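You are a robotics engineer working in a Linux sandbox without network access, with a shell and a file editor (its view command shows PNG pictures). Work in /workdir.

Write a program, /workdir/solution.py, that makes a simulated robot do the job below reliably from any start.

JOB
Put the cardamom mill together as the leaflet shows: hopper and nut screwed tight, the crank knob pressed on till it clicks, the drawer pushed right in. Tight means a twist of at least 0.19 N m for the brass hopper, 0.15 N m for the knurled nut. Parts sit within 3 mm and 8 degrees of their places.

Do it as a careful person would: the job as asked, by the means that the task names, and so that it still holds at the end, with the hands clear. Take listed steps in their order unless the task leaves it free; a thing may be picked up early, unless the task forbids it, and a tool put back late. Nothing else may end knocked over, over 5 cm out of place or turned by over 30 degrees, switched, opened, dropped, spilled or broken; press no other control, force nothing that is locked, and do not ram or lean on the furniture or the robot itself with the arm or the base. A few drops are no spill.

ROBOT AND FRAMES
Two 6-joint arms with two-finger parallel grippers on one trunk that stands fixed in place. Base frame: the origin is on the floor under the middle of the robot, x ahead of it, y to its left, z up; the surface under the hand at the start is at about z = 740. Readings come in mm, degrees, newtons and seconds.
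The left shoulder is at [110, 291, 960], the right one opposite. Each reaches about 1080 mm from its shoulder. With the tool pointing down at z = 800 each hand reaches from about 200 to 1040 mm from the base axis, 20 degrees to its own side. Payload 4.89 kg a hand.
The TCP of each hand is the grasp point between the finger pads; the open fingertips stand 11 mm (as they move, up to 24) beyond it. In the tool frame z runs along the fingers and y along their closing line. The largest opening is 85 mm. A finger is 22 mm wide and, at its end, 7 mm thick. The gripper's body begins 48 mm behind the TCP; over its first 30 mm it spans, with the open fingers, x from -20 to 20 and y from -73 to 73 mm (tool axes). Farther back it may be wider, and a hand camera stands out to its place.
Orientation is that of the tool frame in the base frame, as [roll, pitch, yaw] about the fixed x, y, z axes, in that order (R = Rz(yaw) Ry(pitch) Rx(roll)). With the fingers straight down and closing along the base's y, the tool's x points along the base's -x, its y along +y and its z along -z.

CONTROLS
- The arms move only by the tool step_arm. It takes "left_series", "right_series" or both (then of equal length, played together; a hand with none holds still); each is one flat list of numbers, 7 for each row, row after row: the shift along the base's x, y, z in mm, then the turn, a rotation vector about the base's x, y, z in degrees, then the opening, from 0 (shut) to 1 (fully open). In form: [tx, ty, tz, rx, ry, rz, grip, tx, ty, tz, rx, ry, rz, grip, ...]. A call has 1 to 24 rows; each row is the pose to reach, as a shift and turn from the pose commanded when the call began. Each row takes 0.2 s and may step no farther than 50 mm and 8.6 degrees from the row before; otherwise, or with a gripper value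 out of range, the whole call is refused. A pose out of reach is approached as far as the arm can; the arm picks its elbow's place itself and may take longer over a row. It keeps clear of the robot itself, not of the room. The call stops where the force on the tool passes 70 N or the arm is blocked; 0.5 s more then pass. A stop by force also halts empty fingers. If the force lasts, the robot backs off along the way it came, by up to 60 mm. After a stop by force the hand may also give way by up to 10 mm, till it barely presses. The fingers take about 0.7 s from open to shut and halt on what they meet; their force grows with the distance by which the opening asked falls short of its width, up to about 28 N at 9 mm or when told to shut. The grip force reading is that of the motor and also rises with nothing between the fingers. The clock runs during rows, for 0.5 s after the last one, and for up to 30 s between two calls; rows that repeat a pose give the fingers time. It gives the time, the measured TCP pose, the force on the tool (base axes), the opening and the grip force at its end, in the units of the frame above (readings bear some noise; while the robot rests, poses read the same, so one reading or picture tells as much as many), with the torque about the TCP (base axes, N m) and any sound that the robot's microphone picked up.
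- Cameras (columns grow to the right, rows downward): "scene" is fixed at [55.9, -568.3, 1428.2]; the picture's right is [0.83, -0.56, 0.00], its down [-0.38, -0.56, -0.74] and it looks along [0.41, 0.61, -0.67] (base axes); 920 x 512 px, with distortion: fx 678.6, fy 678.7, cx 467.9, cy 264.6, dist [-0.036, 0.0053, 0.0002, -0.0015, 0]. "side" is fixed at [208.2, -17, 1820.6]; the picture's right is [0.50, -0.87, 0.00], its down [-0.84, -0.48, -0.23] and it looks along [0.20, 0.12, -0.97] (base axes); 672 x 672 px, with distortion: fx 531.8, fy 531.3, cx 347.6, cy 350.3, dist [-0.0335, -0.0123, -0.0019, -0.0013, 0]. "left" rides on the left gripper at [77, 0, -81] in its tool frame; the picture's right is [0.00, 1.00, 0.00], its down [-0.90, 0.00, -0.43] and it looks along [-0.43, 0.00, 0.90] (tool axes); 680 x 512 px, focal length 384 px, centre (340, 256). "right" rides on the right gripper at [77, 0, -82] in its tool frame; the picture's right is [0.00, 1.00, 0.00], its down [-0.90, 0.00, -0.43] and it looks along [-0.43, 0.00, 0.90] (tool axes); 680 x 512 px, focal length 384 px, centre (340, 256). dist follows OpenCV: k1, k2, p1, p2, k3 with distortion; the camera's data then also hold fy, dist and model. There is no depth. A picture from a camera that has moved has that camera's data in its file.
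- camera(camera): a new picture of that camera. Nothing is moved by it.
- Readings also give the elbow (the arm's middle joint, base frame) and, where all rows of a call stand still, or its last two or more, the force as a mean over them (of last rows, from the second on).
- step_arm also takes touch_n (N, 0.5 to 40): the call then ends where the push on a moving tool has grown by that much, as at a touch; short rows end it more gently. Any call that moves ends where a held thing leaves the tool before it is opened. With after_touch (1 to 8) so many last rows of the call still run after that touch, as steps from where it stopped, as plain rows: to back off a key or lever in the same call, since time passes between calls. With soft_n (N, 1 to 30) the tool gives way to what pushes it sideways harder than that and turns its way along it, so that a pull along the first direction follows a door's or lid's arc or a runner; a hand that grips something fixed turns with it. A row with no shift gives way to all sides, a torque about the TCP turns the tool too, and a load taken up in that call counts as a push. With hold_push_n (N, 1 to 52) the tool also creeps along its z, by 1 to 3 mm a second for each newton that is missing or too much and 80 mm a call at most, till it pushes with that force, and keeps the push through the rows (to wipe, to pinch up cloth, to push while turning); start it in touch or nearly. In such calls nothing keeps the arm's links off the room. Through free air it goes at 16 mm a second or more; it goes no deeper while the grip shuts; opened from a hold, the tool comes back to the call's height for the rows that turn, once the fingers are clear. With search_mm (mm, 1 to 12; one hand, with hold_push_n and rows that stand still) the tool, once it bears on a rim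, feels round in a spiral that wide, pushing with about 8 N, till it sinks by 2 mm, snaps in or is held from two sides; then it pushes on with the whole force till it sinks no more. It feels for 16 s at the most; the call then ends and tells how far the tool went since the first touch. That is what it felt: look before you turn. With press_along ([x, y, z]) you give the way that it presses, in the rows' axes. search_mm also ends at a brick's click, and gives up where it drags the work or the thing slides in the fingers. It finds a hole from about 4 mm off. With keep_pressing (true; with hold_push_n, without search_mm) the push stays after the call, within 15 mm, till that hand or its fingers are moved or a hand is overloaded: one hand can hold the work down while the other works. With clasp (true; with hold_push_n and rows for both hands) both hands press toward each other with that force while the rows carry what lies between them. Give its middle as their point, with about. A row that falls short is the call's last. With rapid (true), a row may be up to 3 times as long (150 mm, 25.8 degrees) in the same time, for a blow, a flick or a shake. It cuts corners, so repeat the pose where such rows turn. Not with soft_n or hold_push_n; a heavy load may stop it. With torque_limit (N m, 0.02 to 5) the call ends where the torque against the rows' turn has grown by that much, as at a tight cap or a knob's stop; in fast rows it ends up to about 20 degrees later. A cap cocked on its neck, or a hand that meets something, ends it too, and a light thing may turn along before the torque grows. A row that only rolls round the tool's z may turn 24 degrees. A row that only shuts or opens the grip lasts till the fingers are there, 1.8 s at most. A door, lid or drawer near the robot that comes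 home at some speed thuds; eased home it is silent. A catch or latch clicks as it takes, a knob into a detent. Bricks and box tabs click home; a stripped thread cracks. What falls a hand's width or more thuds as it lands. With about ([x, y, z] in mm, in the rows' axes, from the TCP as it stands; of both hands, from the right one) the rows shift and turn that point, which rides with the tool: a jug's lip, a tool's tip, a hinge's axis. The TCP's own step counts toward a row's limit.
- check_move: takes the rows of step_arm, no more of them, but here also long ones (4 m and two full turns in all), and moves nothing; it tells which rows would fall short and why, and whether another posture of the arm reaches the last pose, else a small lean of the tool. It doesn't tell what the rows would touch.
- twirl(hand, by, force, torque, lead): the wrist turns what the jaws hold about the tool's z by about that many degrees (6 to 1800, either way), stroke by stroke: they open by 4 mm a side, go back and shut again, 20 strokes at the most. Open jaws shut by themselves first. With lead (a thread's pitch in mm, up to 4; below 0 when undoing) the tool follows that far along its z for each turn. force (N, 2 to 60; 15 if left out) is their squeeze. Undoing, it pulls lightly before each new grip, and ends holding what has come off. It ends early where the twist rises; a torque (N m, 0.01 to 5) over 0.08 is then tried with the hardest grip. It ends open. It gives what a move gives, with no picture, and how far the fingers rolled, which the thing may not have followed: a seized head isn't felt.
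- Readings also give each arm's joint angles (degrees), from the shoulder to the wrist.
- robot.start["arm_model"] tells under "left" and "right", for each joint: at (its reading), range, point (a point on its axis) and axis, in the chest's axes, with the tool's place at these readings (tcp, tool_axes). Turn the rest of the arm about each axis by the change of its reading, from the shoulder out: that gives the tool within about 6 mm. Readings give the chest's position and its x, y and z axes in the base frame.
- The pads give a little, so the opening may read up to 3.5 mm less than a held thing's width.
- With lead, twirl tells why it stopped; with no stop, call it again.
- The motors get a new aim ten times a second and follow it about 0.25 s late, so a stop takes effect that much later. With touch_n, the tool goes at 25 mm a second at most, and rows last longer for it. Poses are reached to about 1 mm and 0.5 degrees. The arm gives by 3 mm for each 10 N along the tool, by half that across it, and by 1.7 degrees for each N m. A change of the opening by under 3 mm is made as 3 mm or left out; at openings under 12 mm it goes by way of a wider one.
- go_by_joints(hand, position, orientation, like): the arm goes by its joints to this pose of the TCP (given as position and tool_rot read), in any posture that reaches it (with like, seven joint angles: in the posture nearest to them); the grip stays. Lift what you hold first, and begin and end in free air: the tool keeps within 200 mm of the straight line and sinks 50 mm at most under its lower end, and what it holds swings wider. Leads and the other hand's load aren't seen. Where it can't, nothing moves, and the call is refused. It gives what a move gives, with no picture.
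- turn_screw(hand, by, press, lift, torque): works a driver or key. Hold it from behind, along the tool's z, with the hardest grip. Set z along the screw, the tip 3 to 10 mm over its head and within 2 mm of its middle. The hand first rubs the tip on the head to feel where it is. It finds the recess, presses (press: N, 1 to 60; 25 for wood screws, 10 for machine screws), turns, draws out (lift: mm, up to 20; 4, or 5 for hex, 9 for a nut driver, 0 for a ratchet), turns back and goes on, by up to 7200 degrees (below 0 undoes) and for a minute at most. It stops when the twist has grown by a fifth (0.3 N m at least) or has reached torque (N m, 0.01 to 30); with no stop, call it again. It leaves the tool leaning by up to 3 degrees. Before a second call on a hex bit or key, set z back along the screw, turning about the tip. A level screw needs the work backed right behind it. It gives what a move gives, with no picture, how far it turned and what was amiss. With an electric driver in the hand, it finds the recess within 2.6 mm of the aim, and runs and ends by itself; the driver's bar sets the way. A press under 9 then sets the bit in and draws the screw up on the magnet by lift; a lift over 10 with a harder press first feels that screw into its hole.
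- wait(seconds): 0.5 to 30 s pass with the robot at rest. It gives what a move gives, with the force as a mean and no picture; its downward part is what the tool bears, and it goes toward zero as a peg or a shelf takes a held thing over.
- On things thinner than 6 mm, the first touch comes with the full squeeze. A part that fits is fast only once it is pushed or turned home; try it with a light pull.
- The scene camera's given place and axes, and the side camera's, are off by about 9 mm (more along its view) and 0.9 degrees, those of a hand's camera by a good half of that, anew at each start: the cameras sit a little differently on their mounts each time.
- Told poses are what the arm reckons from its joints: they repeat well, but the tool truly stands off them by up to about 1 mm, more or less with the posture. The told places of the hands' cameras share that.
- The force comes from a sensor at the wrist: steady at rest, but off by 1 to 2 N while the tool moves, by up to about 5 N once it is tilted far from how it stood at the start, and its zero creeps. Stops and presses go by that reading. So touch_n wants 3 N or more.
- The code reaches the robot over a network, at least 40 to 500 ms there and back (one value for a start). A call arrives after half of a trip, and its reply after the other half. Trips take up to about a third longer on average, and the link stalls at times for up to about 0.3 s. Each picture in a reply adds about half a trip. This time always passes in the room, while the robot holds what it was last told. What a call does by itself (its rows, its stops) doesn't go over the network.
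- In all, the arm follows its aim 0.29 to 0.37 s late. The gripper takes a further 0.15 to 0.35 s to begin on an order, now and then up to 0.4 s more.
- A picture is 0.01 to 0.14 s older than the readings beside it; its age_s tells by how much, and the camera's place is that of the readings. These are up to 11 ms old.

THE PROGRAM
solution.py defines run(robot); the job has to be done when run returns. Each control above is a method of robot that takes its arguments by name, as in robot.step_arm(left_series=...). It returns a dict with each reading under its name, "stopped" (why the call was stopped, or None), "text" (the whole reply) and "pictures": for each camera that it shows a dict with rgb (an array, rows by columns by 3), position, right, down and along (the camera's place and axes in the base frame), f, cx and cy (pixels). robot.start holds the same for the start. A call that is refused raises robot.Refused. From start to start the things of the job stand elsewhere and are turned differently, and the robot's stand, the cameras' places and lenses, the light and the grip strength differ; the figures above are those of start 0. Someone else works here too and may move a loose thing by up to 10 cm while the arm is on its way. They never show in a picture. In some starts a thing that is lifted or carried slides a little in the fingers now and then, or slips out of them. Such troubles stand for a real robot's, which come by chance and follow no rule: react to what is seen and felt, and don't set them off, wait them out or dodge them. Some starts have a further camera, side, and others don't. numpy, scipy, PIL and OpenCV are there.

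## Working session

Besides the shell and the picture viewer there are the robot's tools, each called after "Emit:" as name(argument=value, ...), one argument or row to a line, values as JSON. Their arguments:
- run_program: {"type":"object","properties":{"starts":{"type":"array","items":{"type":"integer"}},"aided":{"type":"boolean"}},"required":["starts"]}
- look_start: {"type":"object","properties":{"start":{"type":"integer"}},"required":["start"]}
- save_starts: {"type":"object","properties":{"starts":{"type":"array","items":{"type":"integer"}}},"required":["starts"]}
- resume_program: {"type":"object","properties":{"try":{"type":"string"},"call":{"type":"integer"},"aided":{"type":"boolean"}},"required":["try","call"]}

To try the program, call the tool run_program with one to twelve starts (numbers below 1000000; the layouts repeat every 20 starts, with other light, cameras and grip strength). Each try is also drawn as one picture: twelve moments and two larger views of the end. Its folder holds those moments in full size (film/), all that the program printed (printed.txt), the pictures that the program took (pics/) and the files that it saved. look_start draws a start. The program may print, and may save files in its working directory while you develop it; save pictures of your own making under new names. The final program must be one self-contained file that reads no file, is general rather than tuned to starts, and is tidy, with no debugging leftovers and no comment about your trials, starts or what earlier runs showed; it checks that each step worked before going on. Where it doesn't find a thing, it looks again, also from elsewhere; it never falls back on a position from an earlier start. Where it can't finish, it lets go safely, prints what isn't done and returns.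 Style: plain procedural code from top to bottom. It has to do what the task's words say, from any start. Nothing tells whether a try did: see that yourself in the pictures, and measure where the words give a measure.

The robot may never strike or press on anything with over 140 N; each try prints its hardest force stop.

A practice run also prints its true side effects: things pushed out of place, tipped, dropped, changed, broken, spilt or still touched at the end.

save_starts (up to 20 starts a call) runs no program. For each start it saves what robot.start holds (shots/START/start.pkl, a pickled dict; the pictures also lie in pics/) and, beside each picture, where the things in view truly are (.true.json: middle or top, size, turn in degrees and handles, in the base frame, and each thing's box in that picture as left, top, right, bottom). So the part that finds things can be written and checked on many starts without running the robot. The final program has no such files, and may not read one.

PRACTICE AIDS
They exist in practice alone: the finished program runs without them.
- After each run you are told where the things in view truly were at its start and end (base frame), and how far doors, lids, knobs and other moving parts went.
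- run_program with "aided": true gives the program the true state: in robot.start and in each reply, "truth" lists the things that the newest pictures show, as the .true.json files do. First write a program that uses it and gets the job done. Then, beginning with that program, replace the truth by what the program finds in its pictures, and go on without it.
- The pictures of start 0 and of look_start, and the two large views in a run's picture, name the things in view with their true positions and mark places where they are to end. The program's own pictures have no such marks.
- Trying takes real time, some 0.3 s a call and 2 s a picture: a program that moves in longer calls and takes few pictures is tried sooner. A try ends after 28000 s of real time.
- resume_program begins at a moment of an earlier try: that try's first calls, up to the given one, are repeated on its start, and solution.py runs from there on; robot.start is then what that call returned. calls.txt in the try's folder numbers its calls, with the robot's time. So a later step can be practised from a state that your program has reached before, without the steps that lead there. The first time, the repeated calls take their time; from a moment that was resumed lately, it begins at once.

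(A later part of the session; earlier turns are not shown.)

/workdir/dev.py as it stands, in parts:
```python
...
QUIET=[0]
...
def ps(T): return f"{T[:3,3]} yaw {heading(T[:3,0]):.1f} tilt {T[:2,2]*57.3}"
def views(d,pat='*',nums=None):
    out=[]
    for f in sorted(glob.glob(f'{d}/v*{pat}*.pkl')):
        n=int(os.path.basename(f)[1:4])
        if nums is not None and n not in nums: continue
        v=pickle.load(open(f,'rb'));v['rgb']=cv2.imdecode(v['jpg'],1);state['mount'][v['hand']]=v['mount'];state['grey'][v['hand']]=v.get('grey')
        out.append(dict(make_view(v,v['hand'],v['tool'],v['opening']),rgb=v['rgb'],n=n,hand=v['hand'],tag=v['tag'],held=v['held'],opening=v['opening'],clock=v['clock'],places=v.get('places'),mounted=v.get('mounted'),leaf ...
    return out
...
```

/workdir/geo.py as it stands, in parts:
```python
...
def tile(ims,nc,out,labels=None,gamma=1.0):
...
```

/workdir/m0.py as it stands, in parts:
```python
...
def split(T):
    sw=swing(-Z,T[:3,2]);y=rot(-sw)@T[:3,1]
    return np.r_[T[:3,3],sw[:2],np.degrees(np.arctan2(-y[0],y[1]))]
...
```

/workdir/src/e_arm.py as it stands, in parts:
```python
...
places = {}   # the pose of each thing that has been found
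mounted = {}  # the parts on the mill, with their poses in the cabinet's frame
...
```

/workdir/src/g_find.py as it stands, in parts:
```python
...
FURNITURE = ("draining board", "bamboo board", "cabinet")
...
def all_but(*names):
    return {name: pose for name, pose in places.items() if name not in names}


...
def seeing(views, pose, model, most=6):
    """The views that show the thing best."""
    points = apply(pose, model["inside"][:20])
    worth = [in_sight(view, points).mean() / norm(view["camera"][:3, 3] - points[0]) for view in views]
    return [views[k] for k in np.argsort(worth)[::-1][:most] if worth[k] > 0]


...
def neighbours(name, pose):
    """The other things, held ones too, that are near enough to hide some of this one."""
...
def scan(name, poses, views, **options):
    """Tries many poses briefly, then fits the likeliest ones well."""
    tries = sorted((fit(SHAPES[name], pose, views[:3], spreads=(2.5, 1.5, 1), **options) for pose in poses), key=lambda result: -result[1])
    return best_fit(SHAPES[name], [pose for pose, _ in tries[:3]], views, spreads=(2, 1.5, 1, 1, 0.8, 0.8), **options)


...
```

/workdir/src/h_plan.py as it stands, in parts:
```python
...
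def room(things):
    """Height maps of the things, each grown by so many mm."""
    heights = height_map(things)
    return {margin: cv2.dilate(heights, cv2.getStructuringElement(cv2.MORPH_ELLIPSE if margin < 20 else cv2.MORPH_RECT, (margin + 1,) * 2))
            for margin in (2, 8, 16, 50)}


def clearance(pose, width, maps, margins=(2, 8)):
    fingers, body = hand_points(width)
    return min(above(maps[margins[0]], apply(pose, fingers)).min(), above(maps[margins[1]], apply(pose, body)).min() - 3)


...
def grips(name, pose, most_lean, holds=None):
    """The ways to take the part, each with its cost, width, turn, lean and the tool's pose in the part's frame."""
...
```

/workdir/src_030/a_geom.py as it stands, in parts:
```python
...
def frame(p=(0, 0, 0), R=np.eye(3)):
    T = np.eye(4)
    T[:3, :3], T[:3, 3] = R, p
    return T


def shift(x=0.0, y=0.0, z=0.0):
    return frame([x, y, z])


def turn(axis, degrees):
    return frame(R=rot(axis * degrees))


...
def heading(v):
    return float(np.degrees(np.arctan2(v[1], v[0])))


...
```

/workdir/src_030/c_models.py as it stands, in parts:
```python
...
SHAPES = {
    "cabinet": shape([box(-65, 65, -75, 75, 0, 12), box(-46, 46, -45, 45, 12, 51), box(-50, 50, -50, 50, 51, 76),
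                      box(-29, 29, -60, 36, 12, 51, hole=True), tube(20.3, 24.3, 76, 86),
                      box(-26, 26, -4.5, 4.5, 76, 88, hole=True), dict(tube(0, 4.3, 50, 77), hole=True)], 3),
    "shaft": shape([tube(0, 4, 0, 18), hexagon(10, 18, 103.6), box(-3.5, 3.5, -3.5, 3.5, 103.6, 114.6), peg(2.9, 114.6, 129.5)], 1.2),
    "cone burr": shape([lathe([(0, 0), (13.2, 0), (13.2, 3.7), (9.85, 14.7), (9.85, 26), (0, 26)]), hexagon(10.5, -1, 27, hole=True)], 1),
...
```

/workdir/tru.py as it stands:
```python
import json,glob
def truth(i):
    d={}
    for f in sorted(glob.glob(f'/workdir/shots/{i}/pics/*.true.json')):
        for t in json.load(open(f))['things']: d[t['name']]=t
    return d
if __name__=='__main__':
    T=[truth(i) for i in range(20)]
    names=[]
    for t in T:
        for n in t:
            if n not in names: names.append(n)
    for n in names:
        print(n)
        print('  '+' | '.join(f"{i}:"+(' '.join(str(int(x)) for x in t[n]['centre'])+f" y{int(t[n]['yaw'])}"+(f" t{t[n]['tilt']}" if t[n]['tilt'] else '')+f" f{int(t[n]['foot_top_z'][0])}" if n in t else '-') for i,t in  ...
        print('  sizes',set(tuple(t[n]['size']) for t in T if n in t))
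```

```bash
cd /workdir && awk '/== drawer pick/{p=1} p' runs/031_start125/log.txt | grep -v -E "still|flips" | cut -c1-230; echo; grep -E "search shaft|close|route|touched|gripped" runs/031_start123/log.txt | sed -n 5,24p | cut -c1-200
```

```text
[1500 v159 c427] == drawer pick cpu 220
[1507 v161 c429] close drawer [336.82 113.82 744.01] yaw -95.7 tilt [1.16 0.2 ] 0.40 unlike 1.1
[1507 v161 c429] route drawer right True pick [308.39 116.84 775.05  -1.2   -8.79 -60.8 ] place [454.96 -59.14 782.99   2.69  -9.64 -13.36] 0.0
[1512 v162 c431] close drawer [337.15 113.99 743.57] yaw -95.7 tilt [1.03 0.16] 0.35 unlike 1.1
[1512 v162 c431] TROUBLE drawer the drawer isn't where it was
[1518 v162 c432] == survey cpu 221
[1568 v174 c449] search bamboo board [452.11 188.9  736.14] yaw -84.8 tilt [-0.04 -0.32] 0.63 before 0.18 [0.34 0.34 0.34 0.25 0.23] [ 0.17 -0.28  0.17]
[1568 v174 c449] search drawer [331.42 117.97 746.7 ] yaw -95.7 tilt [ 0.1  -0.66] 0.63 before 0.18 [0.3  0.3  0.29 0.27 0.26] [ 0.27 -0.33 -0.6 ]
[1568 v174 c449] == drawer pick cpu 259
[1605 v176 c451] close drawer [334.13 116.09 748.82] yaw -95.4 tilt [-0.58 -0.57] 0.60 unlike 1.0
[1605 v176 c451] route drawer left True pick [304.75 118.55 779.02  -0.38 -10.54  28.5 ] place [454.96 -59.14 782.99   2.69  -9.64  56.38] 0.0
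[1610 v177 c453] close drawer [334.13 115.96 749.07] yaw -95.4 tilt [-0.62 -0.43] 0.64 unlike 0.9
[1615 v177 c455] gripped drawer 56.0 off [-0.63 -0.14 -0.25] F [0.6 0.7 2. ]
[1617 v177 c456] == drawer put cpu 261
[1620 v177 c457] DROP drawer [331.5  90.8 860.6]
[1621 v177 c458] TROUBLE drawer the drawer was dropped for practice
[1626 v177 c459] == survey cpu 261
[1676 v189 c475] search bamboo board [451.56 189.02 735.06] yaw 95.0 tilt [-0.13 -0.01] 0.58 before 0.18 [0.28 0.28 0.01 0.01 0.01] [ 0.16 -0.28  0.17]
[1676 v189 c475] search drawer [384.91 -32.08 773.24] yaw 128.7 tilt [-0.24 -0.52] 0.54 before 0.18 [0.19 0.18 0.17 0.16 0.16] [ 0.21 -0.25  0.12]
[1676 v189 c475] == drawer pick cpu 318
[1718 v191 c478] close drawer [385.24 -32.79 738.93] yaw 128.3 tilt [-0.12 -0.17] 0.65 unlike 1.0
[1718 v191 c478] route drawer left True pick [ 408.08  -14.81  775.49   -6.02    7.73 -108.76] place [454.96 -59.14 788.99   2.69  -9.64  56.38] 0.25
[1731 v192 c482] close drawer [385.26 -32.79 738.94] yaw 128.2 tilt [-0.12 -0.23] 0.34 unlike 1.0
[1731 v192 c482] TROUBLE drawer the drawer isn't where it was
[1739 v192 c484] == survey cpu 322
[1789 v204 c500] search bamboo board [451.94 189.27 735.74] yaw 95.1 tilt [-0.18 -0.27] 0.62 before 0.18 [0.34 0.33 0.01 0.01 0.01] [ 0.16 -0.28  0.13]
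[1789 v204 c500] search drawer [384.44 -32.33 771.  ] yaw 128.1 tilt [0.08 0.51] 0.57 before 0.18 [0.21 0.19 0.17 0.17 0.16] [ 0.21 -0.25  0.09]
[1789 v204 c500] == drawer pick cpu 378
[1830 v206 c503] close drawer [384.83 -33.29 774.35] yaw 128.2 tilt [ 0.3 -0.1] 0.62 unlike 1.2
[1830 v206 c503] route drawer right False pick [356.31 -55.75 768.1   24.66 -31.72   4.6 ] place [389.68 -43.83 816.33  43.3   25.   -61.33] 0.0
[1836 v207 c505] close drawer [384.82 -33.14 774.29] yaw 128.2 tilt [ 0.35 -0.13] 0.70 unlike 1.2
[1842 v207 c507] gripped drawer 56.0 off [-0.07 -0.59 -0.18] F [-1.1  0.5  0.9]
[1858 v207 c513] == drawer pick cpu 383
[1870 v209 c517] close drawer [392.93 -49.85 779.52] yaw 29.2 tilt [-27.99  50.  ] 0.61 unlike 0.9
[1870 v209 c517] route drawer right True pick [378.79 -24.52 815.72 -43.87 -24.51  53.07] place [448.09 -61.04 781.38  10.67 -38.56 -13.96] 0.0
[1875 v210 c519] close drawer [392.99 -49.9  779.36] yaw 29.5 tilt [-28.2   49.88] 0.63 unlike 0.7
[1880 v210 c521] gripped drawer 56.0 off [0.41 0.4  0.16] F [ 1.4  2.8 -1.5]
[1882 v210 c522] == drawer put cpu 384
[1890 v211 c524] held drawer | [-0.36  0.38  0.21] [-0.11 -0.21  0.24] 0.70 | [-0.58  0.38  0.43] [-0.13 -0.24  0.26] 0.72
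[1890 v211 c524] cabinet [537.62 -35.82 738.69] yaw -74.6 tilt [ 0.01 -0.03] 0.62 moved [-0.46  4.68  0.15]
[1894 v211 c526] slide [ -0.57 -89.57  14.87] F [-0.8  2.1  0.3]
[1900 v211 c529] slide [  1.03 -68.69  14.24] F [-0.5  1.9  3.2]
[1905 v211 c532] slide [ -1.49 -89.63  13.56] F [-1.1  1.1  2.3]
[1910 v211 c535] slide [ -0.19 -89.34  13.71] F [-1.7  1.8 -0.5]
[1916 v211 c538] slide [  0.17 -60.71  14.7 ] F [0.4 2.1 3.2]
[1918 v211 c539] == drawer push cpu 384
[1928 v211 c544] TROUBLE drawer the right arm was held up
[1934 v211 c546] == drawer push cpu 385
[1951 v211 c551] pushed [  0.41 -72.81  25.28] [-0.5  0.9 -0.4]
[1954 v211 c553] == drawer inspect cpu 385
[1961 v213 c556] cabinet [540.37 -40.84 738.76] yaw -77.8 tilt [ 0.01 -0.03] 0.37 moved [5.58 1.33 0.07]
[1961 v213 c556] TROUBLE drawer the cabinet isn't where it was
[1968 v213 c557] == survey cpu 387
[2018 v225 c573] search bamboo board [452.34 188.85 736.38] yaw -84.8 tilt [-0.   -0.21] 0.61 before 0.18 [0.33 0.33 0.33 0.27 0.22] [ 0.16 -0.28  0.17]
[2018 v225 c573] search cabinet [546.63 -37.53 739.19] yaw -78.0 tilt [-0.05  0.05] 0.49 before 0.18 [0.15 0.06 0.05 0.03 0.02] [ 0.36 -0.25 -0.77]
[2018 v225 c573] == drawer push cpu 395
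[2037 v225 c577] pushed [ -0.12 -74.33  25.65] [-0.2  1.3  0. ]
[2040 v225 c579] == drawer inspect cpu 395
[2046 v227 c582] cabinet [549.76 -38.98 739.68] yaw -77.9 tilt [-0.   -0.01] 0.50 moved [ 2.07  2.76 -0.32]
[2046 v227 c582] inspect drawer [-0.75 -5.85 12.88] yaw -0.0 tilt [ 0.28 -0.26] far 0.2 score 0.60

[159 v20 c40] gripped shaft 10.1 off [-0.29  0.02  0.12] F [-0.2 -0.5 -0.1]
[216 v32 c60] search shaft [ 682.1  -136.26  745.47] yaw -105.5 tilt [-55.2   15.36] 0.52 before 0.18 [0.22 0.22 0.22 0.22 0.21] [-0.05  0.12 -0.14]
[257 v34 c63] close shaft [ 682.33 -136.01  745.46] yaw 74.4 tilt [-55.22  15.29] 0.72 unlike 1.4
[257 v34 c63] route shaft right False pick [ 582.16 -108.28  771.54    0.04    0.15  -33.54] place [ 626.38 -225.99  780.81    0.      0.     54.03] 2.05
[263 v35 c65] close shaft [ 682.27 -136.04  745.42] yaw 74.4 tilt [-55.22  15.31] 0.74 unlike 1.4
[267 v35 c67] gripped shaft 0.0 off [ 0.3   0.15 -2.35] F [-1.2 -0.8  5.3]
[323 v47 c86] search shaft [ 682.44 -134.71  744.47] yaw -105.5 tilt [-55.36  14.76] 0.61 before 0.18 [0.29 0.29 0.26 0.25 0.24] [-0.05  0.13 -0.02]
[365 v49 c89] close shaft [ 682.83 -135.55  745.66] yaw 74.7 tilt [-55.28  15.08] 0.73 unlike 1.4
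[365 v49 c89] route shaft right False pick [ 582.49 -108.17  771.45   -0.     -0.01  -33.37] place [ 626.38 -225.99  780.81    0.      0.     54.03] 2.05
[371 v50 c91] close shaft [ 682.81 -135.59  745.57] yaw 74.7 tilt [-55.28  15.09] 0.75 unlike 1.4
[375 v50 c93] gripped shaft 0.0 off [ 0.14  0.46 -2.23] F [-1.6  0.1  6.1]
[430 v62 c112] search shaft [ 682.45 -135.42  745.24] yaw -105.3 tilt [-55.26  15.14] 0.51 before 0.18 [0.23 0.23 0.23 0.23 0.22] [-0.04  0.12 -0.12]
[510 v74 c128] search shaft [ 682.45 -135.63  744.56] yaw -105.4 tilt [-55.26  15.17] 0.60 before 0.18 [0.29 0.28 0.28 0.26 0.26] [-0.05  0.12 -0.07]
[591 v86 c144] search shaft [ 682.67 -135.43  743.88] yaw -105.6 tilt [-55.3   14.99] 0.60 before 0.18 [0.3  0.3  0.27 0.26 0.25] [-0.05  0.12 -0.06]
[670 v98 c160] search shaft [ 682.77 -135.66  745.6 ] yaw -105.2 tilt [-55.23  15.24] 0.52 before 0.18 [0.23 0.23 0.22 0.22 0.22] [-0.04  0.12 -0.09]
[750 v110 c176] search shaft [ 682.9  -134.23  743.71] yaw -105.5 tilt [-55.38  14.69] 0.63 before 0.18 [0.31 0.28 0.27 0.27 0.25] [-0.05  0.13 -0.06]
[830 v122 c192] search shaft [ 682.44 -135.36  744.18] yaw -105.4 tilt [-55.28  15.08] 0.65 before 0.18 [0.31 0.31 0.28 0.28 0.28] [-0.05  0.12 -0.12]
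[911 v134 c208] search shaft [ 682.54 -135.28  743.13] yaw -105.7 tilt [-55.28  15.05] 0.62 before 0.18 [0.3  0.3  0.27 0.27 0.26] [-0.05  0.12 -0.16]
[991 v146 c224] search shaft [ 682.63 -134.99  745.07] yaw -105.3 tilt [-55.3   15.02] 0.62 before 0.18 [0.3  0.3  0.3  0.25 0.25] [-0.05  0.13 -0.06]
[1033 v148 c227] close shaft [ 682.81 -135.5   746.01] yaw 74.7 tilt [-55.26  15.14] 0.71 unlike 1.4
```

```bash
cd /workdir && python3 - <<'E'
from dev import *
V=views('runs/031_start125',nums=[160,162,190,192,208,210,211,212,213])
ims=[]
for v in V:
    P=v['places'];print(v['n'],v['tag'],v['held'].keys())
    ims.append(cv2.resize(v['rgb'],(453,341)))
tile(ims,3,'/tmp/o.png')
E
```

```text
160 drawer_pick dict_keys([])
162 drawer_pick dict_keys([])
190 drawer_pick dict_keys([])
192 drawer_pick dict_keys([])
208 drawer_pick dict_keys([])
210 drawer_pick dict_keys([])
211 drawer_put dict_keys(['right'])
212 drawer_inspect dict_keys([])
213 drawer_inspect dict_keys([])
```

View /tmp/o.png

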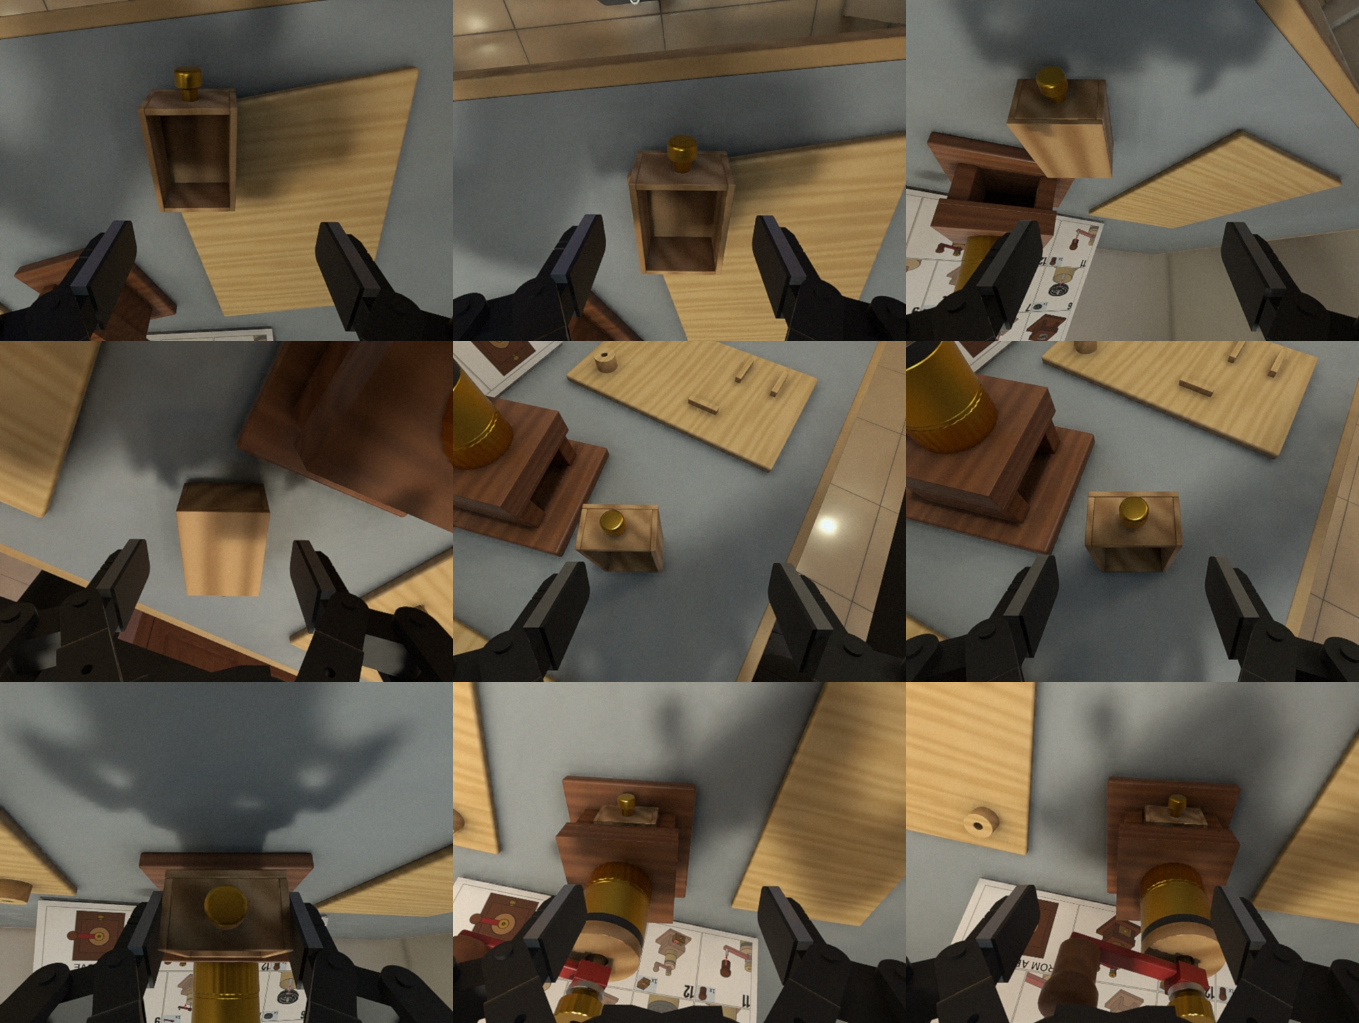

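```bash
cd /workdir && grep -E "search nut|close nut" runs/031_start134/log.txt | head -5 | cut -c1-200; sed -n '/^.* 19[12][0-9]\.[0-9] s/p' runs/031_start125/calls.txt | tr '\n' ';'; cat > /tmp/t.py <<'E'
from dev import *
d='runs/031_start125'
for nums in (range(163,175),range(178,190),range(193,205),[208,209,210],[212,213],range(214,226)):
    V=views(d,nums=nums);places.clear();places.update(V[0]['places']);mounted.clear();mounted.update(V[0]['mounted'])
    C=places['cabinet'];QUIET[0]=1
    cab,sc=scan('cabinet',[C@shift(x,y) for x in(-5,0,5) for y in(-5,0,5)],seeing(V,C,SHAPES['cabinet']),slack=(2,2,.2,.02,.02,2),others=neighbours('cabinet',C))
    K=cab@mounted['crank'];near=seeing(V,K,SHAPES['crank'])
    p,s=scan('crank',[K@turn(Z,a) for a in range(-30,31,3)],near,slack=(1,1,1,1,1,4)) if near else (K,0)
    print(list(nums)[0],ps(cab),'%.2f'%sc,'crank %.1f %.2f'%(heading(p[:3,0]),s))
d='runs/031_start134';n=int(sorted(glob.glob(d+'/v*.pkl'))[-1].split('/v')[-1][:3])
v=views(d,nums=[n])[0];places.clear();places.update(v['places']);mounted.clear();mounted.update(v['mounted']);SHAPES['leaflet']=v['leaflet']
T=frame([520,-126,740]);maps=room(all_but('nut'));print({k:p[:3,3] for k,p in places.items() if k in FURNITURE})
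for T in (frame([520,-126,740]),frame([520,-126,755])@turn(X,180)):
  gs=list(grips('nut',T,180));fr=np.array([min(clearance(T@g['pose'],w,maps) for w in(g['width'],g['width']+8)) for g in gs]);print((fr>0).sum(),fr.max(),sorted({g['lean'] for g,f in zip(gs,fr) if f>0}))
E
python3 /tmp/t.py
```

```text
[52 v12 c17] search nut [ 490.13 -182.27  749.76] yaw -1.3 tilt [ 0.33 -2.89] 0.72 before 0.18 [0.35 0.34 0.2 ] [ 0.26 -0.97 -0.21]
[1277 v171 c378] close nut [ 489.82 -183.28  750.57] yaw -3.0 tilt [0.89 1.43] 0.65 unlike 0.8
[1281 v172 c380] close nut [ 489.85 -183.2   750.29] yaw -3.1 tilt [0.57 1.4 ] 0.64 unlike 1.0
[1342 v184 c402] search nut [ 519.69 -126.04  754.6 ] yaw -175.4 tilt [ 0.53 -0.33] 0.60 before 0.18 [0.29 0.27 0.22 0.03] [ 0.27 -0.93 -0.39]
[1396 v196 c418] search nut [ 519.77 -126.91  735.16] yaw -175.3 tilt [0.75 2.89] 0.58 before 0.18 [0.27 0.25 0.25 0.04] [ 0.27 -0.93 -0.46]
891 1911.0 s step_arm;892 1912.6 s step_arm;893 1916.4 s step_arm;894 1918.0 s step_arm;895 1918.2 s check_move;896 1921.1 s step_arm;897 1922.5 s step_arm;898 1924.3 s step_arm;899 1926.3 s step_arm;900 1927.8 s step_arm;901 1927.9 s check_move;163 [533.26 -35.66 738.93] yaw -74.5 tilt [-0.01 -0.03] 0.48 crank -74.8 0.35
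178 [533.53 -37.18 738.93] yaw -74.3 tilt [ 0.   -0.02] 0.49 crank -75.4 0.31
193 [533.45 -36.63 738.74] yaw -74.6 tilt [-0.01 -0.03] 0.49 crank -74.9 0.34
208 [534.8  -38.08 738.44] yaw -74.3 tilt [-0.01 -0.01] 0.53 crank -75.5 0.66
212 [544.8  -39.88 738.83] yaw -77.8 tilt [ 0.01 -0.04] 0.50 crank -99.9 0.44
214 [546.67 -37.49 739.01] yaw -77.9 tilt [ 0.   -0.02] 0.46 crank -100.1 0.29
{'draining board': array([ 454.51, -225.21,  740.  ]), 'bamboo board': array([455.7 , 224.56, 740.  ]), 'cabinet': array([510.56,   3.89, 739.26])}
5 4.56651027302712 [10, 20, 30, 50]
5 4.56651027302712 [-170, -160, -150, -130]
```

```bash
cd /workdir && f(){ grep -v -E "still|flips" runs/031_start$1/log.txt | grep -B$3 -A$4 "$2" | cut -c1-210; echo; }; f 130 "no way to take the bearing" 3 7; f 134 "grip on the bearing ring failed" 7 8; f 134 "can't get there" 5 1; f 139 "no way to take the shaft" 3 6; grep -v -E "still|flips" runs/031_start136/log.txt | awk '/== knob pick/{p=1} /== crank turn/{p=0} p' | grep -v peck | cut -c1-230; python3 sumlog.py runs/031_start136 | grep -A3 knob: | cut -c1-600
```

```text
[684 v83 c162] cabinet [515.75  31.   738.81] yaw -6.8 tilt [-0.02 -0.  ] 0.78 moved [ 0.22 -0.91 -0.15]
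[684 v83 c162] inspect hopper [-0.18 -0.07 76.9 ] yaw 56.4 tilt [0.02 0.22] far 0.9 score 0.74
[684 v83 c162] == bearing ring pick cpu 159
[684 v83 c162] TROUBLE bearing ring there is no way to take the bearing ring
[693 v83 c163] == survey cpu 160
[744 v95 c178] search bearing ring [370.91 222.57 749.8 ] yaw -5.7 tilt [-0.69 -0.1 ] 0.69 before 0.18 [0.3  0.29 0.28 0.15 0.14] [ 0.    0.03 -0.83]
[744 v95 c178] == bearing ring pick cpu 182
[776 v97 c181] close bearing ring [370.81 222.81 749.53] yaw -6.2 tilt [ 0.17 -0.59] 0.70 unlike 0.1
[776 v97 c181] route bearing ring left True pick [370.9  222.51 778.63   0.59   0.17  57.73] place [515.7   30.99 895.72   0.    -0.    73.26] 0.25
[782 v98 c183] close bearing ring [370.79 222.79 749.41] yaw -6.1 tilt [ 0.51 -0.35] 0.67 unlike 0.2
[788 v98 c185] gripped bearing ring 56.4 off [-0.1  -0.26  0.21] F [-0.8  1.2  0. ]

[740 v92 c208] cabinet [510.78   3.71 739.4 ] yaw -89.1 tilt [-0.01 -0.  ] 0.78 moved [ 0.51  0.1  -0.1 ]
[740 v92 c208] inspect hopper [ 0.07 -0.07 76.58] yaw -6.3 tilt [-0.18  0.06] far 0.6 score 0.73
[740 v92 c208] == bearing ring pick cpu 177
[746 v94 c210] close bearing ring [339.53 138.52 749.42] yaw 26.2 tilt [-0.61  0.6 ] 0.68 unlike 0.7
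[746 v94 c210] route bearing ring left True pick [339.25 138.8  776.53  -0.6   -0.61 -34.37] place [510.76   3.7  894.31   0.    -0.    35.19] 0.0
[751 v95 c212] close bearing ring [339.54 138.54 749.57] yaw 26.0 tilt [-0.37 -0.02] 0.74 unlike 1.7
[756 v95 c214] gripped bearing ring 0.0 off [ 0.27 -0.5   0.48] F [-0.4  0.4  0. ]
[759 v95 c216] TROUBLE bearing ring the grip on the bearing ring failed
[763 v95 c217] == survey cpu 179
[809 v107 c233] search bearing ring [391.82 189.11 749.42] yaw 26.4 tilt [-0.17  0.42] 0.76 before 0.18 [0.35 0.35 0.31 0.18 0.14] [-0.01  0.05 -0.71]
[809 v107 c233] == bearing ring pick cpu 203
[839 v109 c235] close bearing ring [391.81 188.99 750.03] yaw 26.5 tilt [ 0.21 -0.12] 0.71 unlike 0.2
[839 v109 c235] route bearing ring left True pick [391.9  188.94 777.14   0.12   0.21  60.44] place [510.76   3.7  894.31   0.    -0.   -40.58] 0.0
[844 v110 c237] close bearing ring [391.83 188.96 749.88] yaw 26.5 tilt [0.16 0.19] 0.71 unlike 0.2
[849 v110 c239] gripped bearing ring 55.6 off [-0.25 -0.46 -0.41] F [ 0.1 -0.2  2.4]
[850 v110 c240] == bearing ring put cpu 205

[1024 v136 c292] close crank [ 455.41 -267.39  760.53] yaw -156.2 tilt [ 23.15 -52.39] 0.66 unlike 1.7
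[1024 v136 c292] route crank right False pick [ 401.38 -328.02  771.92   43.28    5.42  -18.86] place [377.33 -58.12 773.33  25.   -43.3   -2.77] 3.25
[1031 v137 c294] close crank [ 455.55 -267.29  760.36] yaw -156.4 tilt [ 22.93 -52.51] 0.69 unlike 1.4
[1035 v137 c296] gripped crank 6.8 off [-0.22 -0.33 -0.38] F [-0.1  0.6  0.7]
[1037 v137 c297] check right hand would fall short: row 14 (row 14: the arm would meet the robot's body; short by 10.0 mm and 4.0 degrees; another posture of the arm reaches the last pose)
[1037 v137 c297] TROUBLE crank the right arm can't get there
[1052 v137 c302] == crank pick cpu 241

[149 v17 c32] == survey cpu 61
[200 v29 c48] search shaft [ 889.39 -272.19  741.34] yaw 40.3 tilt [29.93 48.85] 0.49 before 0.18 [0.21 0.2  0.19 0.18 0.18] [-0.02  0.13 -0.24]
[200 v29 c48] == shaft pick cpu 98
[200 v29 c48] TROUBLE shaft there is no way to take the shaft
[235 v29 c49] == survey cpu 99
[286 v41 c64] search shaft [ 948.75 -174.47  744.75] yaw -33.4 tilt [-30.98 -48.19] 0.61 before 0.18 [0.27 0.27 0.27 0.27 0.27] [-0.04  0.13 -0.22]
[286 v41 c64] == shaft pick cpu 138
[330 v43 c67] close shaft [ 949.01 -174.05  744.04] yaw -32.0 tilt [-30.3  -48.63] 0.77 unlike 1.7
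[330 v43 c67] route shaft right True pick [ 904.88 -244.86  768.37   16.86  -10.51 -121.41] place [738.66 -43.66 879.2   34.86 -60.7    5.36] 3.05
[337 v44 c69] close shaft [ 948.93 -174.08  743.96] yaw -32.0 tilt [-30.3  -48.63] 0.74 unlike 1.8

[1208 v144 c303] == knob pick cpu 217
[1220 v146 c306] close knob [ 427.56 -400.68  762.02] yaw 120.3 tilt [-32.2   46.87] 0.80 unlike 0.5
[1220 v146 c306] route knob right True pick [ 408.12 -372.39  784.78  -18.92  -13.    128.45] place [537.74 -50.03 939.26  30.47 -51.69   4.36] 0.6
[1225 v147 c308] close knob [ 427.53 -400.78  761.78] yaw 121.7 tilt [-32.21  46.84] 0.72 unlike 0.6
[1230 v147 c310] gripped knob 27.2 off [-0.65 -0.64 -0.21] F [0.  1.1 0.5]
[1232 v147 c311] == knob put cpu 218
[1237 v148 c312] held knob | [ 0.3  -0.71 -0.1 ] [ 0.14  0.17 -0.18] 0.89 | [ 0.31 -0.7  -0.13] [ 0.26  0.09 -0.03] 0.90
[1237 v148 c312] kept/swept | [-59.75  41.38 181.55] 0.34 | [-59.73  43.58 181.44] 0.60
[1237 v148 c312] crank [ -2.91   1.55 160.07] yaw 143.4 tilt [-1.55  0.82] heading 74.9 0.60
[1288 v149 c344] held knob | [ 0.08 -0.02  0.01] [ 0.    0.01 -0.02] 0.89 | [ 0.02 -0.02  0.08] [ 0.01 -0.19 -0.02] 0.89
[1288 v149 c344] kept/swept | [-59.37  44.99 180.8 ] 0.62 | [-59.38  45.26 180.7 ] 0.62
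[1288 v149 c344] crank [ -2.31   3.13 159.71] yaw 143.8 tilt [-1.4   1.41] heading 75.3 0.62
[1337 v150 c376] held knob | [ 0.06 -0.04  0.02] [ 0.01  0.07 -0.11] 0.89 | [ 0.01 -0.04  0.09] [-0.    0.03 -0.11] 0.89
[1337 v150 c376] kept/swept | [-60.64  43.81 180.71] 0.61 | [-60.67  43.68 180.77] 0.60
[1337 v150 c376] crank [ -2.7    3.14 159.71] yaw 145.1 tilt [-1.44  1.48] heading 76.6 0.61
[1385 v150 c407] TROUBLE knob the knob won't go on
[1402 v150 c413] == survey cpu 221
[1453 v162 c430] search bamboo board [454.24 134.27 737.26] yaw -89.9 tilt [-0.15 -0.56] 0.62 before 0.18 [0.31 0.31 0.25 0.24 0.24] [ 0.18 -0.27  0.16]
[1453 v162 c430] == knob pick cpu 226
[1469 v164 c433] close knob [ 423.68 -364.29  760.62] yaw -31.0 tilt [ 49.58 -27.35] 0.82 unlike 0.9
[1469 v164 c433] route knob right True pick [ 454.57 -381.33  778.95   19.88   36.04   -7.78] place [550.07 -49.52 939.89  34.75 -19.8   39.43] 0.0
[1474 v165 c435] close knob [ 423.68 -364.35  760.65] yaw -53.0 tilt [ 49.55 -27.36] 0.81 unlike 0.6
[1478 v165 c437] gripped knob 26.8 off [-0.73 -0.29  0.08] F [0.2 1.5 1.1]
[1480 v165 c438] == knob put cpu 227
[1486 v166 c439] held knob | [ 0.63  0.14 -0.55] [-0.13  1.64  1.19] 0.84 | [ 1.17  0.17 -1.26] [-0.05  2.93  1.59] 0.87
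[1486 v166 c439] kept/swept | [-59.85  43.72 180.34] 0.18 | [-62.09  40.95 180.83] 0.53
[1486 v166 c439] crank [ -3.16   1.69 159.91] yaw 146.3 tilt [-1.87  0.98] heading 77.8 0.53
[1505 v166 c450] == knob press cpu 228
[1518 v166 c456]    call step_arm None ['heard: snap']
[1518 v166 c456] pressed [-0.2  0.4  9.1]
[1520 v166 c457] == knob inspect cpu 228
[1526 v168 c460] cabinet [ 538.4  -110.73  739.24] yaw -68.7 tilt [0.02 0.  ] 0.69 moved [ 0.45  0.22 -0.06]
[1526 v168 c460] kept/swept | [-61.95  38.44 180.94] 0.64 | [-61.58  37.79 182.08] 0.63
[1526 v168 c460] crank [ -2.14   0.41 160.22] yaw 147.6 tilt [-1.91  1.21] heading 78.9 0.64
[1526 v168 c460] inspect knob [-61.99  37.38 165.64] yaw 147.7 tilt [-1.08  1.1 ] far 0.3 score 0.75
  1208 v144 knob: c.80 R c.72 h.89/.90 z183.2 >183.0 z183.1 >183.0 z183.1 >182.9 z183.0 >183.0 z183.1 >183.0 z183.1 >183.0 z183.1 >182.9 z183.4 >183.0 z183.3 >183.3 z183.1 >182.9 h.89/.89 z183.0 >182.9 z182.8 >182.9 z183.4 >183.2 z183.2 >183.0 z183.0 >182.9 z183.0 >182.9 z183.3 >183.1 z183.1 >183.2 z183.1 >183.0 z183.2 >183.1 h.89/.89 z183.2 >183.1 z183.1 >183.0 z183.0 >182.8 z183.1 >182.9 z183.2 >183.2 z183.0 >182.9 z183.0 >183.0 z183.1 >183.2 z183.1 >183.0 z182.9 >182.9 
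   !!! 1385 v150 knob the knob won't go on 
  <survey 1402> 
  1453 v162 knob: c.82 R c.81 h.84/.87 z183.3 >183.2 z183.3 >183.2 z182.2 >180.9 >166.5 {step_arm None ['heard: snap']} far0.3(.75) 
  1526 v168 crank: off-148.9 [-131.99 37.38] off-0.4 [0.93 0.55] 
  1553 v171 drawer: c.58 R c.67 
   !!! 1582 v174 drawer the drawer was dropped for practice 
```

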